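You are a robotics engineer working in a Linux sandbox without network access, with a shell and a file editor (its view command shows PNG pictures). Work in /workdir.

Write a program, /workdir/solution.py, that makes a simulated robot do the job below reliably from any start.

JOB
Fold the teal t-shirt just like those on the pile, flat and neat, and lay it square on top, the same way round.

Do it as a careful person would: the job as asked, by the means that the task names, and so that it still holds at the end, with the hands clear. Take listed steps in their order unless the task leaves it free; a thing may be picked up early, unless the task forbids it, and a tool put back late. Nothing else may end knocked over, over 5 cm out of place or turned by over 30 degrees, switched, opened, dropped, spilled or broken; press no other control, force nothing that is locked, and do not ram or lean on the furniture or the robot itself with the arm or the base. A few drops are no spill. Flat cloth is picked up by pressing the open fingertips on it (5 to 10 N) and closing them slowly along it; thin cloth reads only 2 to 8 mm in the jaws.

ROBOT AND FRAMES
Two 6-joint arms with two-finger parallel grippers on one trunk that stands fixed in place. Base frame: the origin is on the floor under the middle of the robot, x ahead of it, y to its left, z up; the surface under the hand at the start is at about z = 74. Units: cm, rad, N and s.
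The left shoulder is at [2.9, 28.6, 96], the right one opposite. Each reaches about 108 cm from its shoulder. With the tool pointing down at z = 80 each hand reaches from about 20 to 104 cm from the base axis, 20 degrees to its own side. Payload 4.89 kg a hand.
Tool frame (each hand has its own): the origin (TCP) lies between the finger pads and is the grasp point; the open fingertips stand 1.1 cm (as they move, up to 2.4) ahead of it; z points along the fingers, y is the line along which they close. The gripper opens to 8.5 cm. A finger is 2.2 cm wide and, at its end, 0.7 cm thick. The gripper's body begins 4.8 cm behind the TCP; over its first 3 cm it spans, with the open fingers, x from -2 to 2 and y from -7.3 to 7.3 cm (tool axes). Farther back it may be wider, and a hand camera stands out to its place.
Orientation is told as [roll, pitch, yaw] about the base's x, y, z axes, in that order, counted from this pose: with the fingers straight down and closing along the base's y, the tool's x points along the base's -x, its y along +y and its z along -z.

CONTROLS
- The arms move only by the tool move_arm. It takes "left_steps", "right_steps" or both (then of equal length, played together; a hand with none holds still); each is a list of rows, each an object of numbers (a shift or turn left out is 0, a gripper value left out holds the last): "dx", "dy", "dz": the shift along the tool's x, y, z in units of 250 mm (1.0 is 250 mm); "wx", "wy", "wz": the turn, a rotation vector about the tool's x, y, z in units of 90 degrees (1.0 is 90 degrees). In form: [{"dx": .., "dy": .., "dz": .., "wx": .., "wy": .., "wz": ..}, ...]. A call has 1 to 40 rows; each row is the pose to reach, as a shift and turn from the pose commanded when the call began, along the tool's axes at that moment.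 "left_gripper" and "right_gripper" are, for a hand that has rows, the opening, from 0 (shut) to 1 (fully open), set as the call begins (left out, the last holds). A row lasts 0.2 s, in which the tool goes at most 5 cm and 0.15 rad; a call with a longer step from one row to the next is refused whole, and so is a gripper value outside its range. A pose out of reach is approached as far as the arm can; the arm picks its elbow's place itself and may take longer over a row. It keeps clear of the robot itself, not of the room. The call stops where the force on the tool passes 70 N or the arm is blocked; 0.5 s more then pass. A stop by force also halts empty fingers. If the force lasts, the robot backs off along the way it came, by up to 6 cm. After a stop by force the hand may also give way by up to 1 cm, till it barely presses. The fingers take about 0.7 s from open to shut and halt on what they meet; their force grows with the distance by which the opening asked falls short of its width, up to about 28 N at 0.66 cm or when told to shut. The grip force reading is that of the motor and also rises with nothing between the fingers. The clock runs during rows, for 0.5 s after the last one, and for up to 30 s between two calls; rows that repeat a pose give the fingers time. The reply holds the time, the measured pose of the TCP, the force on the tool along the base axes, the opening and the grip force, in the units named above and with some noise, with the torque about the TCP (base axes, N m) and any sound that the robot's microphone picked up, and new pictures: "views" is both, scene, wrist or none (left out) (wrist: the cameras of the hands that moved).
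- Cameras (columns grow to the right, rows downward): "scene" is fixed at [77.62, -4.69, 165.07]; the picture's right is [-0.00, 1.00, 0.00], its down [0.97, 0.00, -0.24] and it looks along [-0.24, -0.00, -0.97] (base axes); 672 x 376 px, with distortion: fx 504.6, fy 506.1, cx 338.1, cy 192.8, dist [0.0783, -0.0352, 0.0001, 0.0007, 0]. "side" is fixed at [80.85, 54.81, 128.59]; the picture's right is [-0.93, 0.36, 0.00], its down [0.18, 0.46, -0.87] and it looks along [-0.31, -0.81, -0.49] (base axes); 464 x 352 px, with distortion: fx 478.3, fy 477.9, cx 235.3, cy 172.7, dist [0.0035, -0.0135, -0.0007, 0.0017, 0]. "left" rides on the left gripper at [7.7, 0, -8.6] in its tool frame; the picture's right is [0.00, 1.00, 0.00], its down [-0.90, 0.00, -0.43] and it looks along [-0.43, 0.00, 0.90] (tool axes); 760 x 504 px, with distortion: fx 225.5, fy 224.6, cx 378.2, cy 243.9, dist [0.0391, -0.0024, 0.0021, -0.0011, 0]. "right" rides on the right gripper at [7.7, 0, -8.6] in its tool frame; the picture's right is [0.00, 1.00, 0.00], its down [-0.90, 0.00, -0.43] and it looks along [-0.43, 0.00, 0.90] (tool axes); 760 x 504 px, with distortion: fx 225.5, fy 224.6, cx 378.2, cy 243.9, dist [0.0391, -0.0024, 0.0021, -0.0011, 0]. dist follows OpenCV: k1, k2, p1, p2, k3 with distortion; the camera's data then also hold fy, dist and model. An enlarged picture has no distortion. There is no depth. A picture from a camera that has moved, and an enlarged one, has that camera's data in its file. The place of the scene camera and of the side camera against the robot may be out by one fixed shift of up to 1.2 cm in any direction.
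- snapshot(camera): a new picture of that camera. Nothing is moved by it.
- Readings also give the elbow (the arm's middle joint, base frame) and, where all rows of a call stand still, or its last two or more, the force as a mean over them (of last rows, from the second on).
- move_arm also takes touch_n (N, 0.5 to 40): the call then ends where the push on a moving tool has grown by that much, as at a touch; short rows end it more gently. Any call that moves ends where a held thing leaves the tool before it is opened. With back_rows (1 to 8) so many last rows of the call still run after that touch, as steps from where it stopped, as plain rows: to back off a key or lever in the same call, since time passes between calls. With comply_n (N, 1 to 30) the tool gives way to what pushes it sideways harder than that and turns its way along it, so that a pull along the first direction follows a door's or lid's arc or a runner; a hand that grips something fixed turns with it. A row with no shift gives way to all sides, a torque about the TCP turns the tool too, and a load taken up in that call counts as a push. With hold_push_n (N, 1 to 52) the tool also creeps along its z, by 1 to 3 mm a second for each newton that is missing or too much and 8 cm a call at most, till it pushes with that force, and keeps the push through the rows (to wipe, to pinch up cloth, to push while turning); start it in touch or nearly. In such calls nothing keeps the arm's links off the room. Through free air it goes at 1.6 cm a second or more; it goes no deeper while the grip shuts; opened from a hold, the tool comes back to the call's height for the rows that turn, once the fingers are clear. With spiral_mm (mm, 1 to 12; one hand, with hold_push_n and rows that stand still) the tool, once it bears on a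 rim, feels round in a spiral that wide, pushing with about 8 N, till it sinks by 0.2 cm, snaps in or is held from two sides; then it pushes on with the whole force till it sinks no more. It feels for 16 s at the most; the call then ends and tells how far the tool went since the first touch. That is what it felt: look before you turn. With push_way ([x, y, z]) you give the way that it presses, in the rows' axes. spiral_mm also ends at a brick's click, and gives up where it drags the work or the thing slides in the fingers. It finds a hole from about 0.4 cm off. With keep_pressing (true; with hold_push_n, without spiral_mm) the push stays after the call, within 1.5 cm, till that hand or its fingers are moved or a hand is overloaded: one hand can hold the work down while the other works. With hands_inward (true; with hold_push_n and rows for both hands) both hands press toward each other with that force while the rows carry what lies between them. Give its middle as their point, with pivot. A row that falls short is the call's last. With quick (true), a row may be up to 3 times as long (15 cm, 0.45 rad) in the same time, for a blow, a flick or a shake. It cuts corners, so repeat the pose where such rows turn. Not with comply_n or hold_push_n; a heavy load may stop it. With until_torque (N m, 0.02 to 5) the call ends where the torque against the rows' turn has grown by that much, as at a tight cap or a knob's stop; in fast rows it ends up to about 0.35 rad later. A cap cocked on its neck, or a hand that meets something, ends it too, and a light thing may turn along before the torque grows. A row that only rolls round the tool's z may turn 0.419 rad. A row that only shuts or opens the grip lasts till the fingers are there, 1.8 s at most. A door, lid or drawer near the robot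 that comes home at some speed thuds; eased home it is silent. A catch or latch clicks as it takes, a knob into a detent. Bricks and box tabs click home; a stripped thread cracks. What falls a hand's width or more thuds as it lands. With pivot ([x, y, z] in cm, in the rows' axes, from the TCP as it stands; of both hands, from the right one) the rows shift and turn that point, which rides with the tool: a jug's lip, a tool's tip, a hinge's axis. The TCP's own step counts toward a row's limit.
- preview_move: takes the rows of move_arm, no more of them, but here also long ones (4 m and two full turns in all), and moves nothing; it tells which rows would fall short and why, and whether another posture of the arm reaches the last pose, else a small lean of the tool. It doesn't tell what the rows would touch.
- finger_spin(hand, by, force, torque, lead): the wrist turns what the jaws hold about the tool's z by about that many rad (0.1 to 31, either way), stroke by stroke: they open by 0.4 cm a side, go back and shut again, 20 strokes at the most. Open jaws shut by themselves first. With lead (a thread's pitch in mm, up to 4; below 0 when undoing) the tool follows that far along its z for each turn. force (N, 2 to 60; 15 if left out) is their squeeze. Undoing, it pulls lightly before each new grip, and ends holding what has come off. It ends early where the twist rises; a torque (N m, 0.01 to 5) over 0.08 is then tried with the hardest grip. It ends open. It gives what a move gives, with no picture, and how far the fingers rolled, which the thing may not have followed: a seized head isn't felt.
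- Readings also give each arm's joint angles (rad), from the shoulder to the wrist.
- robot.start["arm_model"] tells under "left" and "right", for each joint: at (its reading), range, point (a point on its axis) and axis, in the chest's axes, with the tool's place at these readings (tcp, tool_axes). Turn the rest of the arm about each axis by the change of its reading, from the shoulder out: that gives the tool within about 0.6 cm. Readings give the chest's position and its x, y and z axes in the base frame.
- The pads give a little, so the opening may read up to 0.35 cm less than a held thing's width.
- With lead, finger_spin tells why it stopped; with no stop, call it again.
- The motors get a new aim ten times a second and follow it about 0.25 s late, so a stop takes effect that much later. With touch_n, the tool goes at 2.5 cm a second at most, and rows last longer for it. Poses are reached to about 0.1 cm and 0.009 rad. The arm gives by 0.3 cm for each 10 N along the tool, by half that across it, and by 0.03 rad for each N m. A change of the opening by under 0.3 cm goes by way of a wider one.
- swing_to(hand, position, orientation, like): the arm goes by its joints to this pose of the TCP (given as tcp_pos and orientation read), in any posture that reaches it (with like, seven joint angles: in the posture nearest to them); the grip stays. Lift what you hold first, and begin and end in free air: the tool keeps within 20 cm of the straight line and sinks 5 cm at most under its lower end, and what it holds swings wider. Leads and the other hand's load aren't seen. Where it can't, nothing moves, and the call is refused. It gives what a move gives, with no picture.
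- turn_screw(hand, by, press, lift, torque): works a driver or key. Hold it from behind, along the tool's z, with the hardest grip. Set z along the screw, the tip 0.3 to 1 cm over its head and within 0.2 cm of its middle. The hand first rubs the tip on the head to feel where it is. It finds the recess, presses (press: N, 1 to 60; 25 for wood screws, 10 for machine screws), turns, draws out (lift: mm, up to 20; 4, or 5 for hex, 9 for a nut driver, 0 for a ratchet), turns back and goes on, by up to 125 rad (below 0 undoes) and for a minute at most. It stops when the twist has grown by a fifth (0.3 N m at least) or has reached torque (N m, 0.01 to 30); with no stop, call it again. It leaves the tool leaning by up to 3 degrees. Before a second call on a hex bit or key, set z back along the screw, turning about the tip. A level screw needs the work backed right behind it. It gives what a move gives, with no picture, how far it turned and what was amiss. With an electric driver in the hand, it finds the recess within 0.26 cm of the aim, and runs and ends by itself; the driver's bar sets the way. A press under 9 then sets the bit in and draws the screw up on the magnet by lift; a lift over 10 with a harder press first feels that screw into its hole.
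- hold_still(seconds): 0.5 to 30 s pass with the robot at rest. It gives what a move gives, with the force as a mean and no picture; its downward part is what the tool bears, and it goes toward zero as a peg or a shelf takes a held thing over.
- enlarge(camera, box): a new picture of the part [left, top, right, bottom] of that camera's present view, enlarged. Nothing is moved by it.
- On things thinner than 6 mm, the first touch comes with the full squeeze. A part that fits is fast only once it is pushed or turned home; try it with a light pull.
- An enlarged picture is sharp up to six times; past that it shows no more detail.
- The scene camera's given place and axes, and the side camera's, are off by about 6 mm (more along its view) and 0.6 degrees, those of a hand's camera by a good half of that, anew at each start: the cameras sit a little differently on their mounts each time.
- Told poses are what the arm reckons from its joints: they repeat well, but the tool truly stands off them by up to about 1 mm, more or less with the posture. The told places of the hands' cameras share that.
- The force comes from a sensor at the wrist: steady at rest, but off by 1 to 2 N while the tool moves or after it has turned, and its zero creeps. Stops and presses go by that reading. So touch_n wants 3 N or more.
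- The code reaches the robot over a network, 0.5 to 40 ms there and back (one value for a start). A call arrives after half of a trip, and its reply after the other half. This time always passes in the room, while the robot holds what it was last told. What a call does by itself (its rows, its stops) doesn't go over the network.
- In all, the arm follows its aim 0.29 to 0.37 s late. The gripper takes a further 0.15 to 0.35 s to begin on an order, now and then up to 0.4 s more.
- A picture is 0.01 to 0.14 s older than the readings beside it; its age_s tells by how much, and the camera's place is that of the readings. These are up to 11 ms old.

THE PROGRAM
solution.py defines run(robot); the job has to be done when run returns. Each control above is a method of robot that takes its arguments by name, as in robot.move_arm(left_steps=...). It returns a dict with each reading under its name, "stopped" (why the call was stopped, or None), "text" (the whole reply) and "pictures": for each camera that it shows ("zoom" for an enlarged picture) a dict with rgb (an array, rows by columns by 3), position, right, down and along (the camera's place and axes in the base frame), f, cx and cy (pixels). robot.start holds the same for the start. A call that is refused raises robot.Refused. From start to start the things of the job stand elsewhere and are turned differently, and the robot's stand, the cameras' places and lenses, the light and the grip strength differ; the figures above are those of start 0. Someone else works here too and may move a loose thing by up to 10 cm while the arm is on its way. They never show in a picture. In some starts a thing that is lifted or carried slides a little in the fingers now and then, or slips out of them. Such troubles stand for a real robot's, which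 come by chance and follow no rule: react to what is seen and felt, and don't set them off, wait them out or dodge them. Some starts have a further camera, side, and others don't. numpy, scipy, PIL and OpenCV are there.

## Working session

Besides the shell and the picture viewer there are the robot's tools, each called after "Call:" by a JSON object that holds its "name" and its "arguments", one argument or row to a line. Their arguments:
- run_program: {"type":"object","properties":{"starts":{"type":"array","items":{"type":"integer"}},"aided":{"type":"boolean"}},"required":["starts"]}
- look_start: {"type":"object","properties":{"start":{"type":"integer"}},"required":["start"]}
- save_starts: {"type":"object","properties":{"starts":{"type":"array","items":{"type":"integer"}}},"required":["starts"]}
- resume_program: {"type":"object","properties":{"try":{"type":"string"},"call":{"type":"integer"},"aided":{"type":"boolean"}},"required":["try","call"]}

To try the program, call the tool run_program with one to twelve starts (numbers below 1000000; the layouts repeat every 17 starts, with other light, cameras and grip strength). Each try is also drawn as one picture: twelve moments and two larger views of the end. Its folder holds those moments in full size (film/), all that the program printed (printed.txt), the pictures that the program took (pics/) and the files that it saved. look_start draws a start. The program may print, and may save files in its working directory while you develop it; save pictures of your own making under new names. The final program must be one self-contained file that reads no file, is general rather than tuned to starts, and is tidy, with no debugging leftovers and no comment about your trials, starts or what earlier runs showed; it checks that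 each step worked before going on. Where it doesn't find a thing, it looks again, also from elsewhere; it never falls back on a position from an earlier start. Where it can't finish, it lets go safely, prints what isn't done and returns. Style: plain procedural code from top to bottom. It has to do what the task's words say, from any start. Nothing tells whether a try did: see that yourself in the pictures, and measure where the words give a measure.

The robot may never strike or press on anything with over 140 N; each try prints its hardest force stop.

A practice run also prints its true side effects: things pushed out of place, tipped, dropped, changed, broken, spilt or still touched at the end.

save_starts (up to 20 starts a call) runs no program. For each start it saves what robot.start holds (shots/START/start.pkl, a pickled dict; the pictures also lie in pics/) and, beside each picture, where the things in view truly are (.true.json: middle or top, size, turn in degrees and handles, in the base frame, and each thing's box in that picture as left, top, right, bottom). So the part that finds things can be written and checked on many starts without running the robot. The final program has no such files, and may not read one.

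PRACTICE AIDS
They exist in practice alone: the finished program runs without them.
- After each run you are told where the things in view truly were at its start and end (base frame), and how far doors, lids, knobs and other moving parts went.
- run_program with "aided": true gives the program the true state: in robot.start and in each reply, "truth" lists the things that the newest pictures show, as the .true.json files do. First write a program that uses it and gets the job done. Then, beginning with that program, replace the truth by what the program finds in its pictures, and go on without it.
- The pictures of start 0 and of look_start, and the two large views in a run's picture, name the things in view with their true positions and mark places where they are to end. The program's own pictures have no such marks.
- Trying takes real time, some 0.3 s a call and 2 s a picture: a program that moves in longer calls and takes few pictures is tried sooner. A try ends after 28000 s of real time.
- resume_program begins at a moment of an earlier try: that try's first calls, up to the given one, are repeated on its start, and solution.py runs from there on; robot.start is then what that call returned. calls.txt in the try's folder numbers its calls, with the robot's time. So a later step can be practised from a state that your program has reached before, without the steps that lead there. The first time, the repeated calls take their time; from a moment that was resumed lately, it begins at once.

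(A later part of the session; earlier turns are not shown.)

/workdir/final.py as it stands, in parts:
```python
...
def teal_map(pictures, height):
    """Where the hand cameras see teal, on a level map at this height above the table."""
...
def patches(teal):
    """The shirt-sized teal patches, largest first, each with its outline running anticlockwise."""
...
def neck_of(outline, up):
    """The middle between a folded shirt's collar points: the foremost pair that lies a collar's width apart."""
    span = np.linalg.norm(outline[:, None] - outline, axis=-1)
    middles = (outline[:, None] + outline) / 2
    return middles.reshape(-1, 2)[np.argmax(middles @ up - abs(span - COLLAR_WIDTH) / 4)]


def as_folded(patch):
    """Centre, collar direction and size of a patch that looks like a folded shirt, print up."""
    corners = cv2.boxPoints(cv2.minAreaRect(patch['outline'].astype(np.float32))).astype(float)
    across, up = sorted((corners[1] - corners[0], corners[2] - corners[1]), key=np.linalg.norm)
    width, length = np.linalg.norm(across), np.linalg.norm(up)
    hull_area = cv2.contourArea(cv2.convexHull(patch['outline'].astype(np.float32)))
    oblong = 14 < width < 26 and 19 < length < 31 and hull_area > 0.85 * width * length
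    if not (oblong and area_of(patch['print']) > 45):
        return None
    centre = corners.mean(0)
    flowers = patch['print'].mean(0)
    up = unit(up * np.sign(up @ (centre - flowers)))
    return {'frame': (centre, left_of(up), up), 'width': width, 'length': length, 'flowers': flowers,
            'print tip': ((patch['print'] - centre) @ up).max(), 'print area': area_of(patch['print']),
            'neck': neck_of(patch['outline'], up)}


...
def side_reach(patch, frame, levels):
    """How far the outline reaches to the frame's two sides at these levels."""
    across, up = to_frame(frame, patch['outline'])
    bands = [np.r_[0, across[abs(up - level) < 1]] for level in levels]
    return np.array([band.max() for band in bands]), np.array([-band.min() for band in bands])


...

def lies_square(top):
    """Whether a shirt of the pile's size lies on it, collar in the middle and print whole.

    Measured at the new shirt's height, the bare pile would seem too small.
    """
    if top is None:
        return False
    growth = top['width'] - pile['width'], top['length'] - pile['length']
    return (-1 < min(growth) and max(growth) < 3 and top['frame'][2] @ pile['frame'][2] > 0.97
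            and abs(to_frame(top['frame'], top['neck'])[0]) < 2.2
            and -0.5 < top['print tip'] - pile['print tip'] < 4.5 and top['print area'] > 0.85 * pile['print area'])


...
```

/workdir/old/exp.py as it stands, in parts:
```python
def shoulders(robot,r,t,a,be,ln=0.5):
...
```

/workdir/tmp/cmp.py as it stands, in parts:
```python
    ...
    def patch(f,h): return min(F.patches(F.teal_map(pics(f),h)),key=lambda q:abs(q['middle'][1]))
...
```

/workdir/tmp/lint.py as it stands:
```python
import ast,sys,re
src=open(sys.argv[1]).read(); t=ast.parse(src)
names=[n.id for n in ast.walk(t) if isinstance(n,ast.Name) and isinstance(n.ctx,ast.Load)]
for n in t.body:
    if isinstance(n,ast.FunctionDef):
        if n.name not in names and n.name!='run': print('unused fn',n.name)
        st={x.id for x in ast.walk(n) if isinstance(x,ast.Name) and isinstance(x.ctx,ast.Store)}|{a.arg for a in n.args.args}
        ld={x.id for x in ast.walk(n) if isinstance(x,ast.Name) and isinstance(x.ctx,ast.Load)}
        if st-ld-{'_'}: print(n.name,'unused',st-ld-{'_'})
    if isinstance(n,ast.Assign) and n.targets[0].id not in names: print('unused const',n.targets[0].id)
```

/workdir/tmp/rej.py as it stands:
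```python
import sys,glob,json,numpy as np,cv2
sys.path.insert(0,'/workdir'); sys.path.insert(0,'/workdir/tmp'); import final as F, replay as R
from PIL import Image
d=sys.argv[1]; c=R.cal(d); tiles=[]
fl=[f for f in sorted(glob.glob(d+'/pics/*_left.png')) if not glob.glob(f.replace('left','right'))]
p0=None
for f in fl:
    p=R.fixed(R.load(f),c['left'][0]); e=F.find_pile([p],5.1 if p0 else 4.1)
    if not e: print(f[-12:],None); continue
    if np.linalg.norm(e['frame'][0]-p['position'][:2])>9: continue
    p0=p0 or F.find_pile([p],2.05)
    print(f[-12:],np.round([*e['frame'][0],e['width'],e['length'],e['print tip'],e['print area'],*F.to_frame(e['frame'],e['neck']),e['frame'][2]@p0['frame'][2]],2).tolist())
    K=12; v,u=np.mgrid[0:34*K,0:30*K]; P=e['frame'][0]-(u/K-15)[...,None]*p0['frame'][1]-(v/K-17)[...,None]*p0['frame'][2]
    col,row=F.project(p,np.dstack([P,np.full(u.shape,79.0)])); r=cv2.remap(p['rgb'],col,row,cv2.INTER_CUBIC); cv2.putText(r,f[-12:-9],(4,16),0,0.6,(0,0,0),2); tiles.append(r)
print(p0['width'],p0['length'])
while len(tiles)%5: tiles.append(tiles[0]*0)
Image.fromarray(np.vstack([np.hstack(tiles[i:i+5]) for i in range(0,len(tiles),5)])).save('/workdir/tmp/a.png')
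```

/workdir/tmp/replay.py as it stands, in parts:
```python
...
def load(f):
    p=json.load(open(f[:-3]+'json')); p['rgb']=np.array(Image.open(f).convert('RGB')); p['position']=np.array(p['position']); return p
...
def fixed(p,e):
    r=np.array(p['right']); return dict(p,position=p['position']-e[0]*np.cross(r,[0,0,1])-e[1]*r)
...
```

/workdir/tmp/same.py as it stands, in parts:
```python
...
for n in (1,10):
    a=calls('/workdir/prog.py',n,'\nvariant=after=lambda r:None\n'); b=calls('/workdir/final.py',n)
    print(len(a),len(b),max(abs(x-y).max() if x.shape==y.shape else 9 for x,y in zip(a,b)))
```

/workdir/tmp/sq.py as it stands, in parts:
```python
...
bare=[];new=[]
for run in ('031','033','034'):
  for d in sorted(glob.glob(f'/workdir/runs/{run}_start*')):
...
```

View /workdir/tmp/b.png

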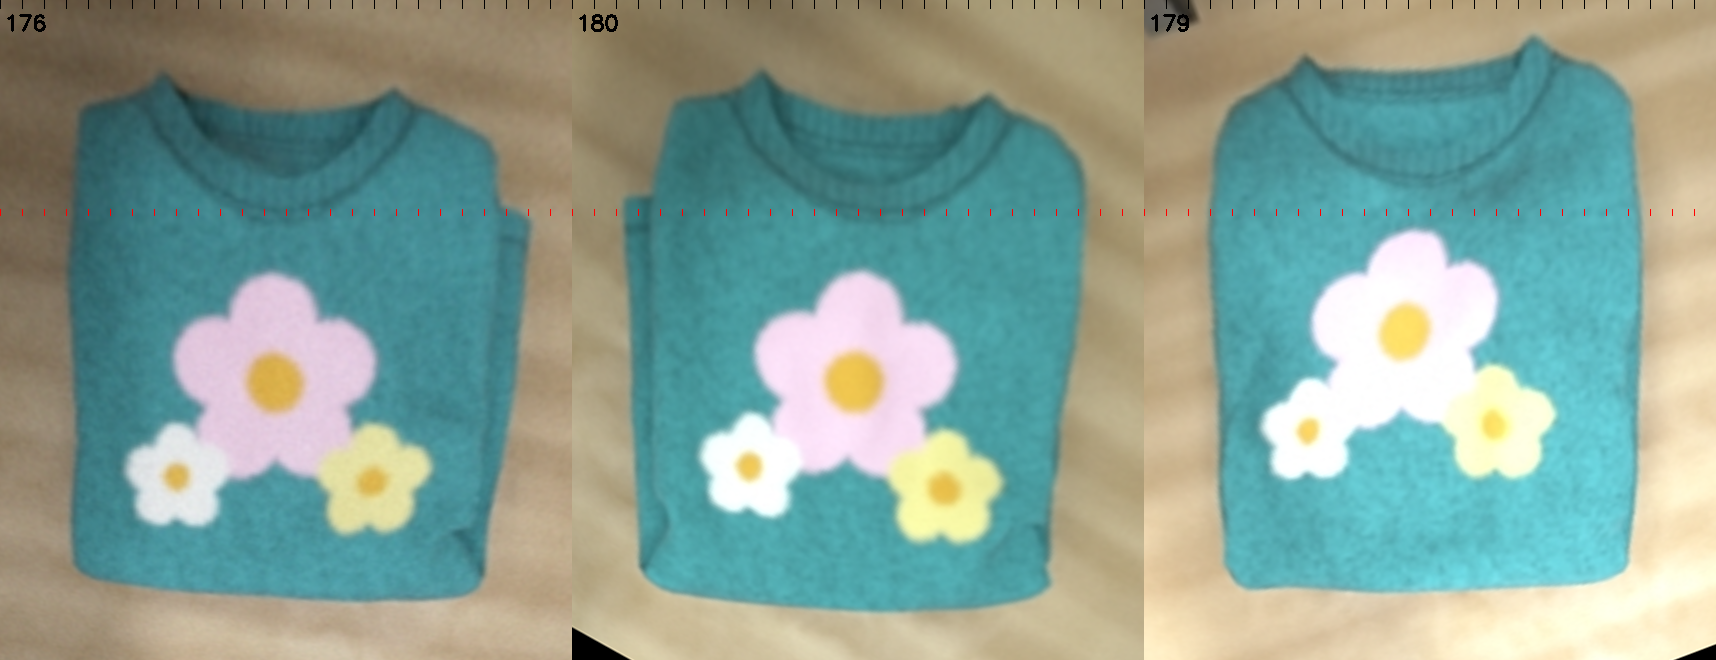

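View /workdir/tmp/a.png

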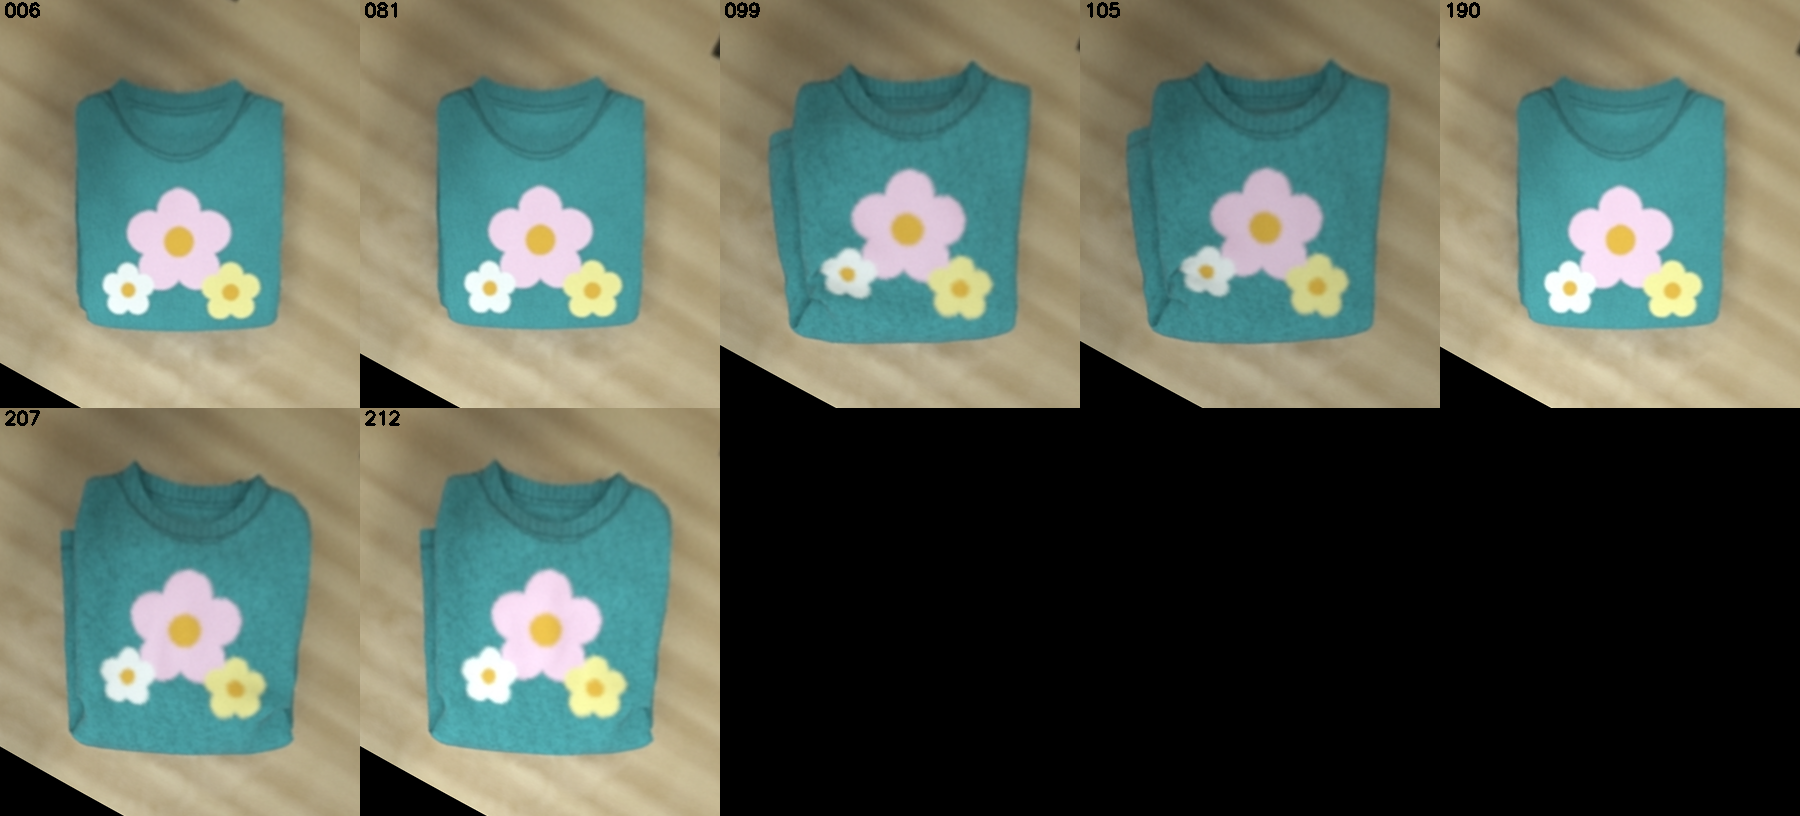

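```bash
cd /workdir && cat > tmp/step.py <<'E'
import sys,glob,numpy as np
sys.path.insert(0,'/workdir'); sys.path.insert(0,'/workdir/tmp'); import final as F, replay as R
from multiprocessing import Pool
def one(d):
    c=R.cal(d); fl=[f for f in sorted(glob.glob(d+'/pics/*_left.png')) if not glob.glob(f.replace('left','right'))]
    fs=fl[-2:]+([d+'/pics/099_left.png'] if d.endswith('037_start180') else []); out=[]
    for f in fs:
        q=[x for x in F.patches(F.teal_map([R.fixed(R.load(f),c['left'][0])],5.1)) if F.as_folded(x)][0]; t=F.as_folded(q)
        for top in (5,5.5):
            lv=np.arange(t['length']/2-top,-6,-0.5)
            out.append(float((np.array(F.side_reach(q,t['frame'],lv))-F.side_reach(q,t['frame'],lv+2.5)).max()))
        out.append(float(t['width']))
    return d[-12:],np.round(out,2).tolist()
with Pool(4) as p: rows=p.map(one,[d for run in ('031','033','034','037') for d in sorted(glob.glob(f'/workdir/runs/{run}_start*'))])
for r in sorted(rows,key=lambda r:-r[1][3]): print(*r)
E
python3 tmp/step.py
```

```text
037_start176 [1.51, 1.4, 20.32, 1.69, 1.6, 20.49]
037_start180 [1.42, 1.42, 20.62, 1.44, 1.37, 20.64, 2.03, 2.03, 21.52]
031_start144 [1.54, 1.54, 20.72, 1.42, 1.42, 20.61]
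034_start164 [1.36, 0.85, 18.98, 1.29, 0.72, 18.96]
033_start148 [1.15, 1.15, 20.23, 1.22, 1.22, 20.33]
031_start140 [0.93, 0.93, 20.38, 1.17, 1.17, 20.45]
031_start137 [1.11, 1.11, 20.68, 1.13, 1.13, 20.66]
033_start150 [0.8, 0.8, 19.73, 1.05, 1.05, 19.78]
031_start139 [1.06, 1.06, 19.37, 1.0, 1.0, 19.55]
031_start136 [0.95, 0.95, 20.88, 0.91, 0.91, 20.85]
034_start168 [0.96, 0.84, 19.86, 0.85, 0.85, 19.8]
034_start161 [0.85, 0.85, 20.41, 0.74, 0.74, 20.35]
034_start170 [0.59, 0.59, 19.8, 0.74, 0.66, 19.75]
033_start152 [0.92, 0.55, 20.33, 0.72, 0.36, 20.28]
034_start166 [0.82, 0.69, 19.67, 0.69, 0.51, 19.67]
031_start145 [0.8, 0.68, 20.55, 0.66, 0.58, 20.54]
037_start178 [0.56, 0.48, 20.91, 0.65, 0.65, 20.95]
031_start138 [0.71, 0.49, 21.67, 0.63, 0.46, 21.62]
031_start141 [0.56, 0.41, 20.29, 0.61, 0.33, 20.39]
037_start174 [0.69, 0.45, 18.87, 0.6, 0.38, 18.84]
033_start151 [0.66, 0.58, 19.43, 0.59, 0.52, 19.38]
031_start143 [0.43, 0.32, 21.41, 0.57, 0.41, 21.43]
034_start163 [0.56, 0.5, 20.15, 0.57, 0.55, 20.14]
031_start146 [0.54, 0.52, 19.32, 0.54, 0.53, 19.33]
033_start159 [0.55, 0.46, 19.02, 0.54, 0.43, 18.96]
034_start165 [0.19, 0.08, 17.8, 0.53, 0.14, 18.0]
033_start155 [0.44, 0.37, 19.14, 0.51, 0.5, 19.21]
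033_start157 [0.44, 0.44, 18.93, 0.51, 0.51, 18.94]
031_start142 [0.59, 0.46, 18.87, 0.5, 0.5, 18.88]
033_start149 [0.49, 0.45, 19.65, 0.5, 0.43, 19.71]
033_start153 [0.57, 0.44, 19.93, 0.5, 0.38, 19.75]
034_start167 [0.22, 0.17, 18.18, 0.43, 0.32, 18.28]
037_start179 [0.45, 0.32, 19.22, 0.43, 0.37, 19.23]
037_start181 [0.35, 0.35, 19.15, 0.42, 0.29, 19.14]
034_start160 [0.33, 0.28, 19.37, 0.41, 0.35, 19.45]
033_start158 [0.32, 0.25, 19.43, 0.35, 0.27, 19.43]
037_start173 [0.42, 0.42, 18.56, 0.34, 0.34, 18.59]
033_start156 [0.4, 0.31, 19.81, 0.31, 0.31, 19.83]
037_start183 [0.25, 0.22, 18.15, 0.31, 0.2, 18.23]
037_start177 [0.32, 0.3, 19.37, 0.3, 0.29, 19.35]
031_start147 [0.34, 0.28, 19.55, 0.29, 0.29, 19.56]
034_start162 [0.36, 0.26, 20.21, 0.29, 0.29, 20.3]
037_start175 [0.22, 0.16, 19.85, 0.29, 0.23, 19.88]
033_start154 [0.25, 0.2, 19.18, 0.25, 0.17, 19.27]
034_start169 [0.28, 0.19, 18.37, 0.25, 0.15, 18.43]
034_start171 [0.16, 0.11, 19.12, 0.18, 0.11, 19.25]
037_start172 [0.13, 0.04, 19.15, 0.09, 0.02, 19.2]
037_start182 [0.13, 0.04, 19.09, 0.08, 0.03, 19.09]
```

```bash
cd /workdir && python3 - <<'E'
s=open('final.py').read()
s=s.replace("""            'neck': neck_of(patch['outline'], up)}""","""            'neck': neck_of(patch['outline'], up), 'outline': patch['outline']}""")
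s=s.replace('''def lies_square(top):
    """Whether a shirt of the pile's size lies on it, collar in the middle and print whole.
''','''def sticks_out(top):
    """How far a lower layer shows beside the shirt: the largest step in its sides below the shoulders."""
    levels = np.arange(top['length'] / 2 - 5, -6, -0.5)
    return np.subtract(side_reach(top, top['frame'], levels), side_reach(top, top['frame'], levels + 2.5)).max()


def lies_square(top):
    """Whether a shirt of the pile's size lies on it, collar in the middle, layers even and print whole.
''')
s=s.replace("""top['neck'])[0]) < 2.2
""","""top['neck'])[0]) < 2.2 and sticks_out(top) < 1.5
""")
open('final.py','w').write(s)
E
diff old/final_037.py final.py; python3 tmp/lint.py final.py; sed -i "s/('031','033','034')/('033','034','037')/" tmp/sq.py; python3 tmp/sq.py && cp final.py solution.py; timeout 100 python3 fake2.py 1 2>&1 | tail -2; cmp final.py solution.py
```

```text
310c310
<             'neck': neck_of(patch['outline'], up)}
---
>             'neck': neck_of(patch['outline'], up), 'outline': patch['outline']}
947a948,953
> def sticks_out(top):
>     """How far a lower layer shows beside the shirt: the largest step in its sides below the shoulders."""
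>     levels = np.arange(top['length'] / 2 - 5, -6, -0.5)
>     return np.subtract(side_reach(top, top['frame'], levels), side_reach(top, top['frame'], levels + 2.5)).max()
> 
> 
949c955
<     """Whether a shirt of the pile's size lies on it, collar in the middle and print whole.
---
>     """Whether a shirt of the pile's size lies on it, collar in the middle, layers even and print whole.
957c963
<             and abs(to_frame(top['frame'], top['neck'])[0]) < 2.2
---
>             and abs(to_frame(top['frame'], top['neck'])[0]) < 2.2 and sticks_out(top) < 1.5
169 first laying True
bare accepted 0 new accepted 35 of 36
Not done: the shirt could not be spread flat, so it is neither folded nor stacked.
1 208 calls
```

Call:
{"name": "run_program", "arguments": {
  "starts": [184,185,186,187,188,189,190,191,192,193]
}}

```text
start 184: the program ran to its end; ended at 220 s after 75 calls; force stops 0; side effects: none; picture: runs/038_start184/film.png
truly, at the start (base frame, cm): teal t-shirt middle [69.3, 5.8, 76.2], its own corners (two of the hem, then the upper outer ends) [[74.4, 6.5, 74.5], [72.6, 5.6, 74.2], [65.5, 11.5, 74.1], [77.7, -2.0, 74.1]], the middle of its top edge [64.5, 1.4, 74.2], 23% lying open; folded teal t-shirt middle [57.2, 50.2, 77.1], turned -90.0 degrees; folded teal t-shirt middle [58.2, 50.5, 75.0], turned -93.0 degrees; shirt basket middle [78.7, -45.0, 77.0], turned -90.0 degrees
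truly, at the end (base frame, cm): teal t-shirt middle [55.4, 50.4, 79.4], its own corners (two of the hem, then the upper outer ends) [[62.4, 55.2, 78.8], [64.1, 46.2, 78.5], [58.9, 53.0, 78.8], [59.7, 46.7, 79.6]], the middle of its top edge [66.9, 50.2, 78.3], 28% lying open; folded teal t-shirt middle [57.2, 50.2, 77.1], turned -90.0 degrees; folded teal t-shirt middle [58.2, 50.5, 75.0], turned -93.0 degrees
Done: the shirt lies folded on the pile.

start 185: the program ran to its end; ended at 230 s after 84 calls; force stops 0; side effects: none; picture: runs/038_start185/film.png
truly, at the start (base frame, cm): teal t-shirt middle [69.3, 5.8, 76.2], its own corners (two of the hem, then the upper outer ends) [[74.4, 6.5, 74.5], [72.6, 5.6, 74.2], [65.5, 11.5, 74.1], [77.7, -2.0, 74.1]], the middle of its top edge [64.5, 1.4, 74.2], 23% lying open; folded teal t-shirt middle [57.3, 48.7, 77.1], turned -100.0 degrees; folded teal t-shirt middle [58.3, 48.5, 75.0], turned -103.0 degrees; shirt basket middle [70.7, -39.8, 77.0], turned -75.0 degrees
truly, at the end (base frame, cm): teal t-shirt middle [57.2, 49.2, 79.3], its own corners (two of the hem, then the upper outer ends) [[65.0, 53.0, 78.7], [62.7, 43.9, 78.9], [57.6, 47.8, 78.6], [61.8, 44.0, 79.6]], the middle of its top edge [69.4, 46.6, 77.1], 30% lying open; folded teal t-shirt middle [57.3, 48.7, 77.1], turned -100.0 degrees; folded teal t-shirt middle [58.3, 48.5, 75.0], turned -103.0 degrees; shirt basket middle [70.7, -39.8, 77.0], turned -75.0 degrees
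Done: the shirt lies folded on the pile.

start 186: the program ran to its end; ended at 273 s after 96 calls; force stops 0; side effects: none; picture: runs/038_start186/film.png
truly, at the start (base frame, cm): teal t-shirt middle [69.3, 5.8, 76.2], its own corners (two of the hem, then the upper outer ends) [[74.4, 6.5, 74.5], [72.6, 5.6, 74.2], [65.5, 11.5, 74.1], [77.7, -2.0, 74.1]], the middle of its top edge [64.5, 1.4, 74.2], 23% lying open; folded teal t-shirt middle [71.9, 44.5, 77.1], turned -67.0 degrees; folded teal t-shirt middle [72.6, 45.2, 75.0], turned -69.0 degrees; shirt basket middle [72.7, -38.3, 77.0], turned -72.0 degrees
truly, at the end (base frame, cm): teal t-shirt middle [68.9, 43.9, 79.4], its own corners (two of the hem, then the upper outer ends) [[74.1, 54.2, 78.6], [77.1, 44.9, 78.9], [68.9, 45.0, 78.6], [75.1, 42.5, 80.1]], the middle of its top edge [79.4, 49.3, 78.3], 29% lying open; folded teal t-shirt middle [70.8, 44.0, 77.1], turned -63.0 degrees; folded teal t-shirt middle [71.4, 44.4, 75.0], turned -66.0 degrees; shirt basket middle [72.7, -38.3, 77.0], turned -72.0 degrees
Done: the shirt lies folded on the pile.

start 187: the program ran to its end; ended at 555 s after 193 calls; force stops 0; side effects: none; picture: runs/038_start187/film.png
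truly, at the start (base frame, cm): teal t-shirt middle [74.3, -4.2, 76.2], its own corners (two of the hem, then the upper outer ends) [[79.4, -3.5, 74.5], [77.6, -4.4, 74.2], [70.5, 1.5, 74.1], [82.7, -12.0, 74.1]], the middle of its top edge [69.5, -8.6, 74.2], 23% lying open; folded teal t-shirt middle [74.4, 35.5, 77.1], turned -89.0 degrees; shirt basket middle [75.5, -49.2, 77.0], turned -93.0 degrees; folded teal t-shirt middle [75.4, 35.9, 75.0], turned -91.0 degrees
truly, at the end (base frame, cm): teal t-shirt middle [72.9, 36.6, 79.4], its own corners (two of the hem, then the upper outer ends) [[78.3, 45.2, 79.5], [81.2, 31.9, 78.8], [75.0, 38.7, 79.3], [75.8, 43.2, 80.2]], the middle of its top edge [84.3, 36.9, 78.3], 29% lying open; folded teal t-shirt middle [74.4, 35.5, 77.1], turned -89.0 degrees; folded teal t-shirt middle [75.4, 35.9, 75.0], turned -91.0 degrees; shirt basket middle [75.5, -49.2, 77.0], turned -93.0 degrees
Done: the shirt lies folded on the pile.

start 188: the program ran to its end; ended at 241 s after 84 calls; force stops 0; side effects: none; picture: runs/038_start188/film.png
truly, at the start (base frame, cm): teal t-shirt middle [69.3, 5.8, 76.2], its own corners (two of the hem, then the upper outer ends) [[74.4, 6.5, 74.5], [72.6, 5.6, 74.2], [65.5, 11.5, 74.1], [77.7, -2.0, 74.1]], the middle of its top edge [64.5, 1.4, 74.2], 23% lying open; folded teal t-shirt middle [80.0, 44.5, 77.1], turned -68.0 degrees; folded teal t-shirt middle [80.8, 45.3, 75.0], turned -71.0 degrees; shirt basket middle [72.2, -39.6, 77.0], turned -80.0 degrees
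truly, at the end (base frame, cm): teal t-shirt middle [77.0, 43.8, 79.3], its own corners (two of the hem, then the upper outer ends) [[82.4, 52.2, 78.6], [85.0, 44.2, 79.0], [77.6, 43.7, 78.6], [83.0, 40.4, 79.5]], the middle of its top edge [88.4, 48.8, 78.3], 29% lying open; shirt basket middle [72.2, -39.6, 77.0], turned -80.0 degrees; folded teal t-shirt middle [79.0, 44.3, 77.1], turned -64.0 degrees
Done: the shirt lies folded on the pile.

start 189: the program ran to its end; ended at 225 s after 75 calls; force stops 0; side effects: none; picture: runs/038_start189/film.png
truly, at the start (base frame, cm): teal t-shirt middle [69.3, 0.8, 76.2], its own corners (two of the hem, then the upper outer ends) [[74.4, 1.5, 74.5], [72.6, 0.6, 74.2], [65.5, 6.5, 74.1], [77.7, -7.0, 74.1]], the middle of its top edge [64.5, -3.6, 74.2], 23% lying open; folded teal t-shirt middle [61.9, 40.0, 77.1], turned -78.0 degrees; folded teal t-shirt middle [63.0, 41.2, 75.0], turned -81.0 degrees
truly, at the end (base frame, cm): teal t-shirt middle [59.7, 39.4, 79.4], its own corners (two of the hem, then the upper outer ends) [[67.8, 46.7, 79.0], [68.2, 36.8, 78.8], [61.5, 40.9, 78.6], [63.6, 35.6, 79.6]], the middle of its top edge [71.2, 42.8, 78.3], 28% lying open; folded teal t-shirt middle [61.9, 40.0, 77.1], turned -78.0 degrees; folded teal t-shirt middle [63.0, 41.2, 75.0], turned -81.0 degrees; shirt basket middle [74.1, -41.8, 77.0], turned -86.0 degrees
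Done: the shirt lies folded on the pile.

start 190: the program ran to its end; ended at 233 s after 81 calls; force stops 0; side effects: none; picture: runs/038_start190/film.png
truly, at the start (base frame, cm): teal t-shirt middle [69.3, -4.2, 76.2], its own corners (two of the hem, then the upper outer ends) [[74.4, -3.5, 74.5], [72.6, -4.4, 74.2], [65.5, 1.5, 74.1], [77.7, -12.0, 74.1]], the middle of its top edge [64.5, -8.6, 74.2], 23% lying open; folded teal t-shirt middle [72.1, 29.9, 77.1], turned -121.0 degrees; folded teal t-shirt middle [73.0, 30.2, 75.0], turned -124.0 degrees; shirt basket middle [77.4, -48.0, 77.0], turned -110.0 degrees
truly, at the end (base frame, cm): teal t-shirt middle [71.1, 31.4, 79.3], its own corners (two of the hem, then the upper outer ends) [[82.1, 33.6, 78.8], [75.9, 25.7, 78.7], [74.1, 29.3, 79.0], [70.7, 29.3, 79.6]], the middle of its top edge [81.7, 25.0, 78.3], 30% lying open; folded teal t-shirt middle [72.1, 29.9, 77.1], turned -121.0 degrees; folded teal t-shirt middle [73.0, 30.2, 75.0], turned -124.0 degrees
Done: the shirt lies folded on the pile.

start 191: the program ran to its end; ended at 251 s after 84 calls; force stops 0; side effects: none; picture: runs/038_start191/film.png
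truly, at the start (base frame, cm): teal t-shirt middle [74.3, 5.8, 76.2], its own corners (two of the hem, then the upper outer ends) [[79.4, 6.5, 74.5], [77.6, 5.6, 74.2], [70.5, 11.5, 74.1], [82.7, -2.0, 74.1]], the middle of its top edge [69.5, 1.4, 74.2], 23% lying open; folded teal t-shirt middle [76.2, 45.7, 77.1], turned -98.0 degrees; shirt basket middle [80.7, -42.0, 77.0], turned -104.0 degrees; folded teal t-shirt middle [77.2, 45.3, 75.0], turned -100.0 degrees
truly, at the end (base frame, cm): teal t-shirt middle [73.8, 46.0, 79.4], its own corners (two of the hem, then the upper outer ends) [[81.9, 51.1, 78.4], [79.5, 42.4, 78.5], [74.9, 44.1, 78.6], [79.8, 42.5, 80.1]], the middle of its top edge [86.5, 46.5, 78.3], 31% lying open; folded teal t-shirt middle [74.7, 45.7, 77.1], turned -93.0 degrees; folded teal t-shirt middle [75.6, 45.7, 75.0], turned -96.0 degrees
Done: the shirt lies folded on the pile.

start 192: the program ran to its end; ended at 226 s after 76 calls; force stops 0; side effects: none; picture: runs/038_start192/film.png
truly, at the start (base frame, cm): teal t-shirt middle [69.3, 5.8, 76.2], its own corners (two of the hem, then the upper outer ends) [[74.4, 6.5, 74.5], [72.6, 5.6, 74.2], [65.5, 11.5, 74.1], [77.7, -2.0, 74.1]], the middle of its top edge [64.5, 1.4, 74.2], 23% lying open; folded teal t-shirt middle [68.2, 44.6, 77.1], turned -87.0 degrees; folded teal t-shirt middle [69.3, 45.2, 75.0], turned -89.0 degrees; shirt basket middle [69.6, -44.5, 77.0], turned -92.0 degrees
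truly, at the end (base frame, cm): teal t-shirt middle [66.4, 44.9, 79.4], its own corners (two of the hem, then the upper outer ends) [[76.3, 50.1, 78.9], [76.0, 41.6, 79.0], [66.5, 42.9, 78.6], [69.0, 40.6, 79.6]], the middle of its top edge [77.6, 45.9, 78.5], 27% lying open; folded teal t-shirt middle [68.2, 44.6, 77.1], turned -87.0 degrees; folded teal t-shirt middle [69.3, 45.2, 75.0], turned -89.0 degrees; shirt basket middle [69.6, -44.5, 77.0], turned -92.0 degrees
Done: the shirt lies folded on the pile.

start 193: the program ran to its end; ended at 225 s after 78 calls; force stops 0; side effects: none; picture: runs/038_start193/film.png
truly, at the start (base frame, cm): teal t-shirt middle [69.3, 5.8, 76.2], its own corners (two of the hem, then the upper outer ends) [[74.4, 6.5, 74.5], [72.6, 5.6, 74.2], [65.5, 11.5, 74.1], [77.7, -2.0, 74.1]], the middle of its top edge [64.5, 1.4, 74.2], 23% lying open; folded teal t-shirt middle [63.2, 35.1, 77.1], turned -81.0 degrees; shirt basket middle [74.6, -36.7, 77.0], turned -66.0 degrees; folded teal t-shirt middle [64.3, 36.3, 75.0], turned -83.0 degrees
truly, at the end (base frame, cm): teal t-shirt middle [61.7, 35.3, 79.3], its own corners (two of the hem, then the upper outer ends) [[68.5, 43.6, 78.5], [69.0, 31.8, 79.3], [63.9, 33.8, 78.6], [67.1, 31.9, 79.5]], the middle of its top edge [74.1, 37.4, 78.3], 31% lying open; folded teal t-shirt middle [63.2, 35.1, 77.1], turned -81.0 degrees; folded teal t-shirt middle [64.3, 36.3, 75.0], turned -83.0 degrees; shirt basket middle [74.6, -36.7, 77.0], turned -66.0 degrees
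Done: the shirt lies folded on the pile.
```

```bash
cd /workdir; cmp solution.py runs/038_start193/solution.py && echo same; cp final.py old/final_038.py; cat > tmp/end_038.json <<'E'
{"184":[[57.2,50.2,-90],[66.9,50.2,78.3]],
"185":[[57.3,48.7,-100],[69.4,46.6,77.1]],
"186":[[70.8,44.0,-63],[79.4,49.3,78.3]],
"187":[[74.4,35.5,-89],[84.3,36.9,78.3]],
"188":[[79.0,44.3,-64],[88.4,48.8,78.3]],
"189":[[61.9,40.0,-78],[71.2,42.8,78.3]],
"190":[[72.1,29.9,-121],[81.7,25.0,78.3]],
"191":[[74.7,45.7,-93],[86.5,46.5,78.3]],
"192":[[68.2,44.6,-87],[77.6,45.9,78.5]],
"193":[[63.2,35.1,-81],[74.1,37.4,78.3]]}
E
python3 tmp/rej.py runs/038_start187; cp tmp/a.png tmp/b.png; python3 tmp/judge.py 038; python3 tmp/edges.py 038; sed -i "s/('031','033','034','037')/('038',)/" tmp/step.py; python3 tmp/step.py
```

```text
same
006_left.png [73.72, 35.5, 17.25, 20.82, 1.54, 81.0, 0.22, 10.32, 1.0]
078_left.png [73.66, 35.56, 16.9, 20.35, 1.61, 77.75, 0.1, 10.13, 1.0]
094_left.png [73.74, 35.12, 20.25, 22.98, 3.26, 88.0, 1.48, 11.09, 1.0]
115_left.png None
123_left.png None
140_left.png None
152_left.png None
215_left.png [73.67, 35.58, 16.92, 20.36, 1.59, 77.44, 0.05, 9.99, 1.0]
230_left.png [73.5, 36.07, 19.69, 22.12, 3.58, 91.44, -0.12, 10.98, 1.0]
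234_left.png [73.53, 36.02, 19.77, 22.43, 3.31, 90.69, -0.5, 11.14, 1.0]
18.31663400992659 22.20625535520015
184 neck along 9.7 across 0.0 z 78.3 | outline near -12.2 far 10.7 left 10.2 right -9.5
185 neck along 12.3 across 0.0 z 77.1 | outline near -11.2 far 12.8 left 10.2 right -9.2
186 neck along 10.1 across 0.8 z 78.3 | outline near -12.2 far 11.4 left 11.2 right -8.7
187 neck along 9.9 across 1.2 z 78.3 | outline near -12.2 far 11.2 left 10.2 right -9.6
188 neck along 10.4 across -0.1 z 78.3 | outline near -13.3 far 10.8 left 9.9 right -8.8
189 neck along 9.7 across 0.8 z 78.3 | outline near -13.1 far 10.4 left 9.2 right -10.5
190 neck along 10.8 across 0.7 z 78.3 | outline near -12.4 far 11.8 left 10.8 right -8.8
191 neck along 11.7 across 1.4 z 78.3 | outline near -12.7 far 12.1 left 10.6 right -9.5
192 neck along 9.5 across 0.8 z 78.5 | outline near -11.8 far 10.6 left 10.1 right -8.2
193 neck along 11.1 across 0.6 z 78.3 | outline near -12.2 far 11.9 left 10.6 right -9.7
038 184 pile [-11.0, 10.5, 9.0, -8.7, 10.4, 0.4] top [-12.2, 10.3, 10.3, -9.2, 10.0, 0.4] past [1.2, -0.2, 1.2, 0.5]
038 185 pile [-10.8, 10.6, 9.0, -8.7, 10.4, 0.3] top [-10.9, 12.7, 10.0, -9.0, 12.4, -0.4] past [0.1, 2.1, 1.0, 0.2]
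038 186 pile [-11.1, 10.4, 9.2, -8.7, 10.3, 0.4] top [-12.2, 10.9, 10.9, -8.7, 10.4, 1.1] past [1.1, 0.5, 1.7, -0.1]
038 187 pile [-11.2, 10.3, 9.1, -8.8, 10.0, 0.3] top [-12.1, 10.8, 10.7, -8.8, 10.2, 1.1] past [1.0, 0.5, 1.6, 0.0]
038 188 pile [-11.1, 10.3, 9.0, -8.8, 10.2, 0.2] top [-12.6, 11.0, 9.6, -8.7, 10.7, -0.1] past [1.5, 0.7, 0.6, -0.0]
038 189 pile [-11.0, 10.6, 8.8, -9.1, 10.5, -0.0] top [-12.6, 10.4, 9.3, -10.1, 10.3, 0.9] past [1.7, -0.2, 0.4, 1.0]
038 190 pile [-11.3, 10.5, 9.4, -8.7, 10.3, 0.3] top [-12.4, 11.4, 10.9, -8.5, 11.3, 0.8] past [1.1, 0.9, 1.5, -0.2]
038 191 pile [-11.1, 10.2, 9.1, -8.8, 10.2, 0.3] top [-11.7, 12.5, 10.6, -9.3, 11.8, 1.2] past [0.6, 2.2, 1.5, 0.5]
038 192 pile [-11.0, 10.3, 8.9, -8.8, 10.1, 0.2] top [-12.0, 10.1, 9.6, -8.4, 9.9, 0.8] past [0.9, -0.1, 0.8, -0.4]
038 193 pile [-11.0, 10.7, 9.1, -8.9, 10.5, 0.3] top [-12.0, 11.6, 10.7, -9.4, 11.5, 0.5] past [1.0, 1.0, 1.7, 0.4]
mean [-11.04, 10.43, 9.05, -8.81, 10.29, 0.27, -12.07, 11.16, 10.26, -9.01, 10.85, 0.62]
sd   [0.13, 0.16, 0.14, 0.12, 0.16, 0.12, 0.48, 0.86, 0.56, 0.47, 0.8, 0.51]
038_start190 [1.32, 1.32, 19.42, 1.07, 1.07, 19.41]
038_start189 [0.91, 0.88, 19.31, 0.95, 0.84, 19.4]
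038_start187 [0.52, 0.44, 19.69, 0.8, 0.52, 19.77]
038_start188 [0.79, 0.79, 18.37, 0.78, 0.78, 18.32]
038_start193 [0.78, 0.78, 19.98, 0.73, 0.73, 19.9]
038_start191 [0.58, 0.56, 19.5, 0.69, 0.62, 19.7]
038_start186 [0.41, 0.32, 19.51, 0.43, 0.27, 19.54]
038_start184 [0.59, 0.54, 19.79, 0.4, 0.14, 19.59]
038_start185 [0.42, 0.4, 18.93, 0.35, 0.32, 19.08]
038_start192 [0.23, 0.23, 18.16, 0.17, 0.17, 18.14]
```

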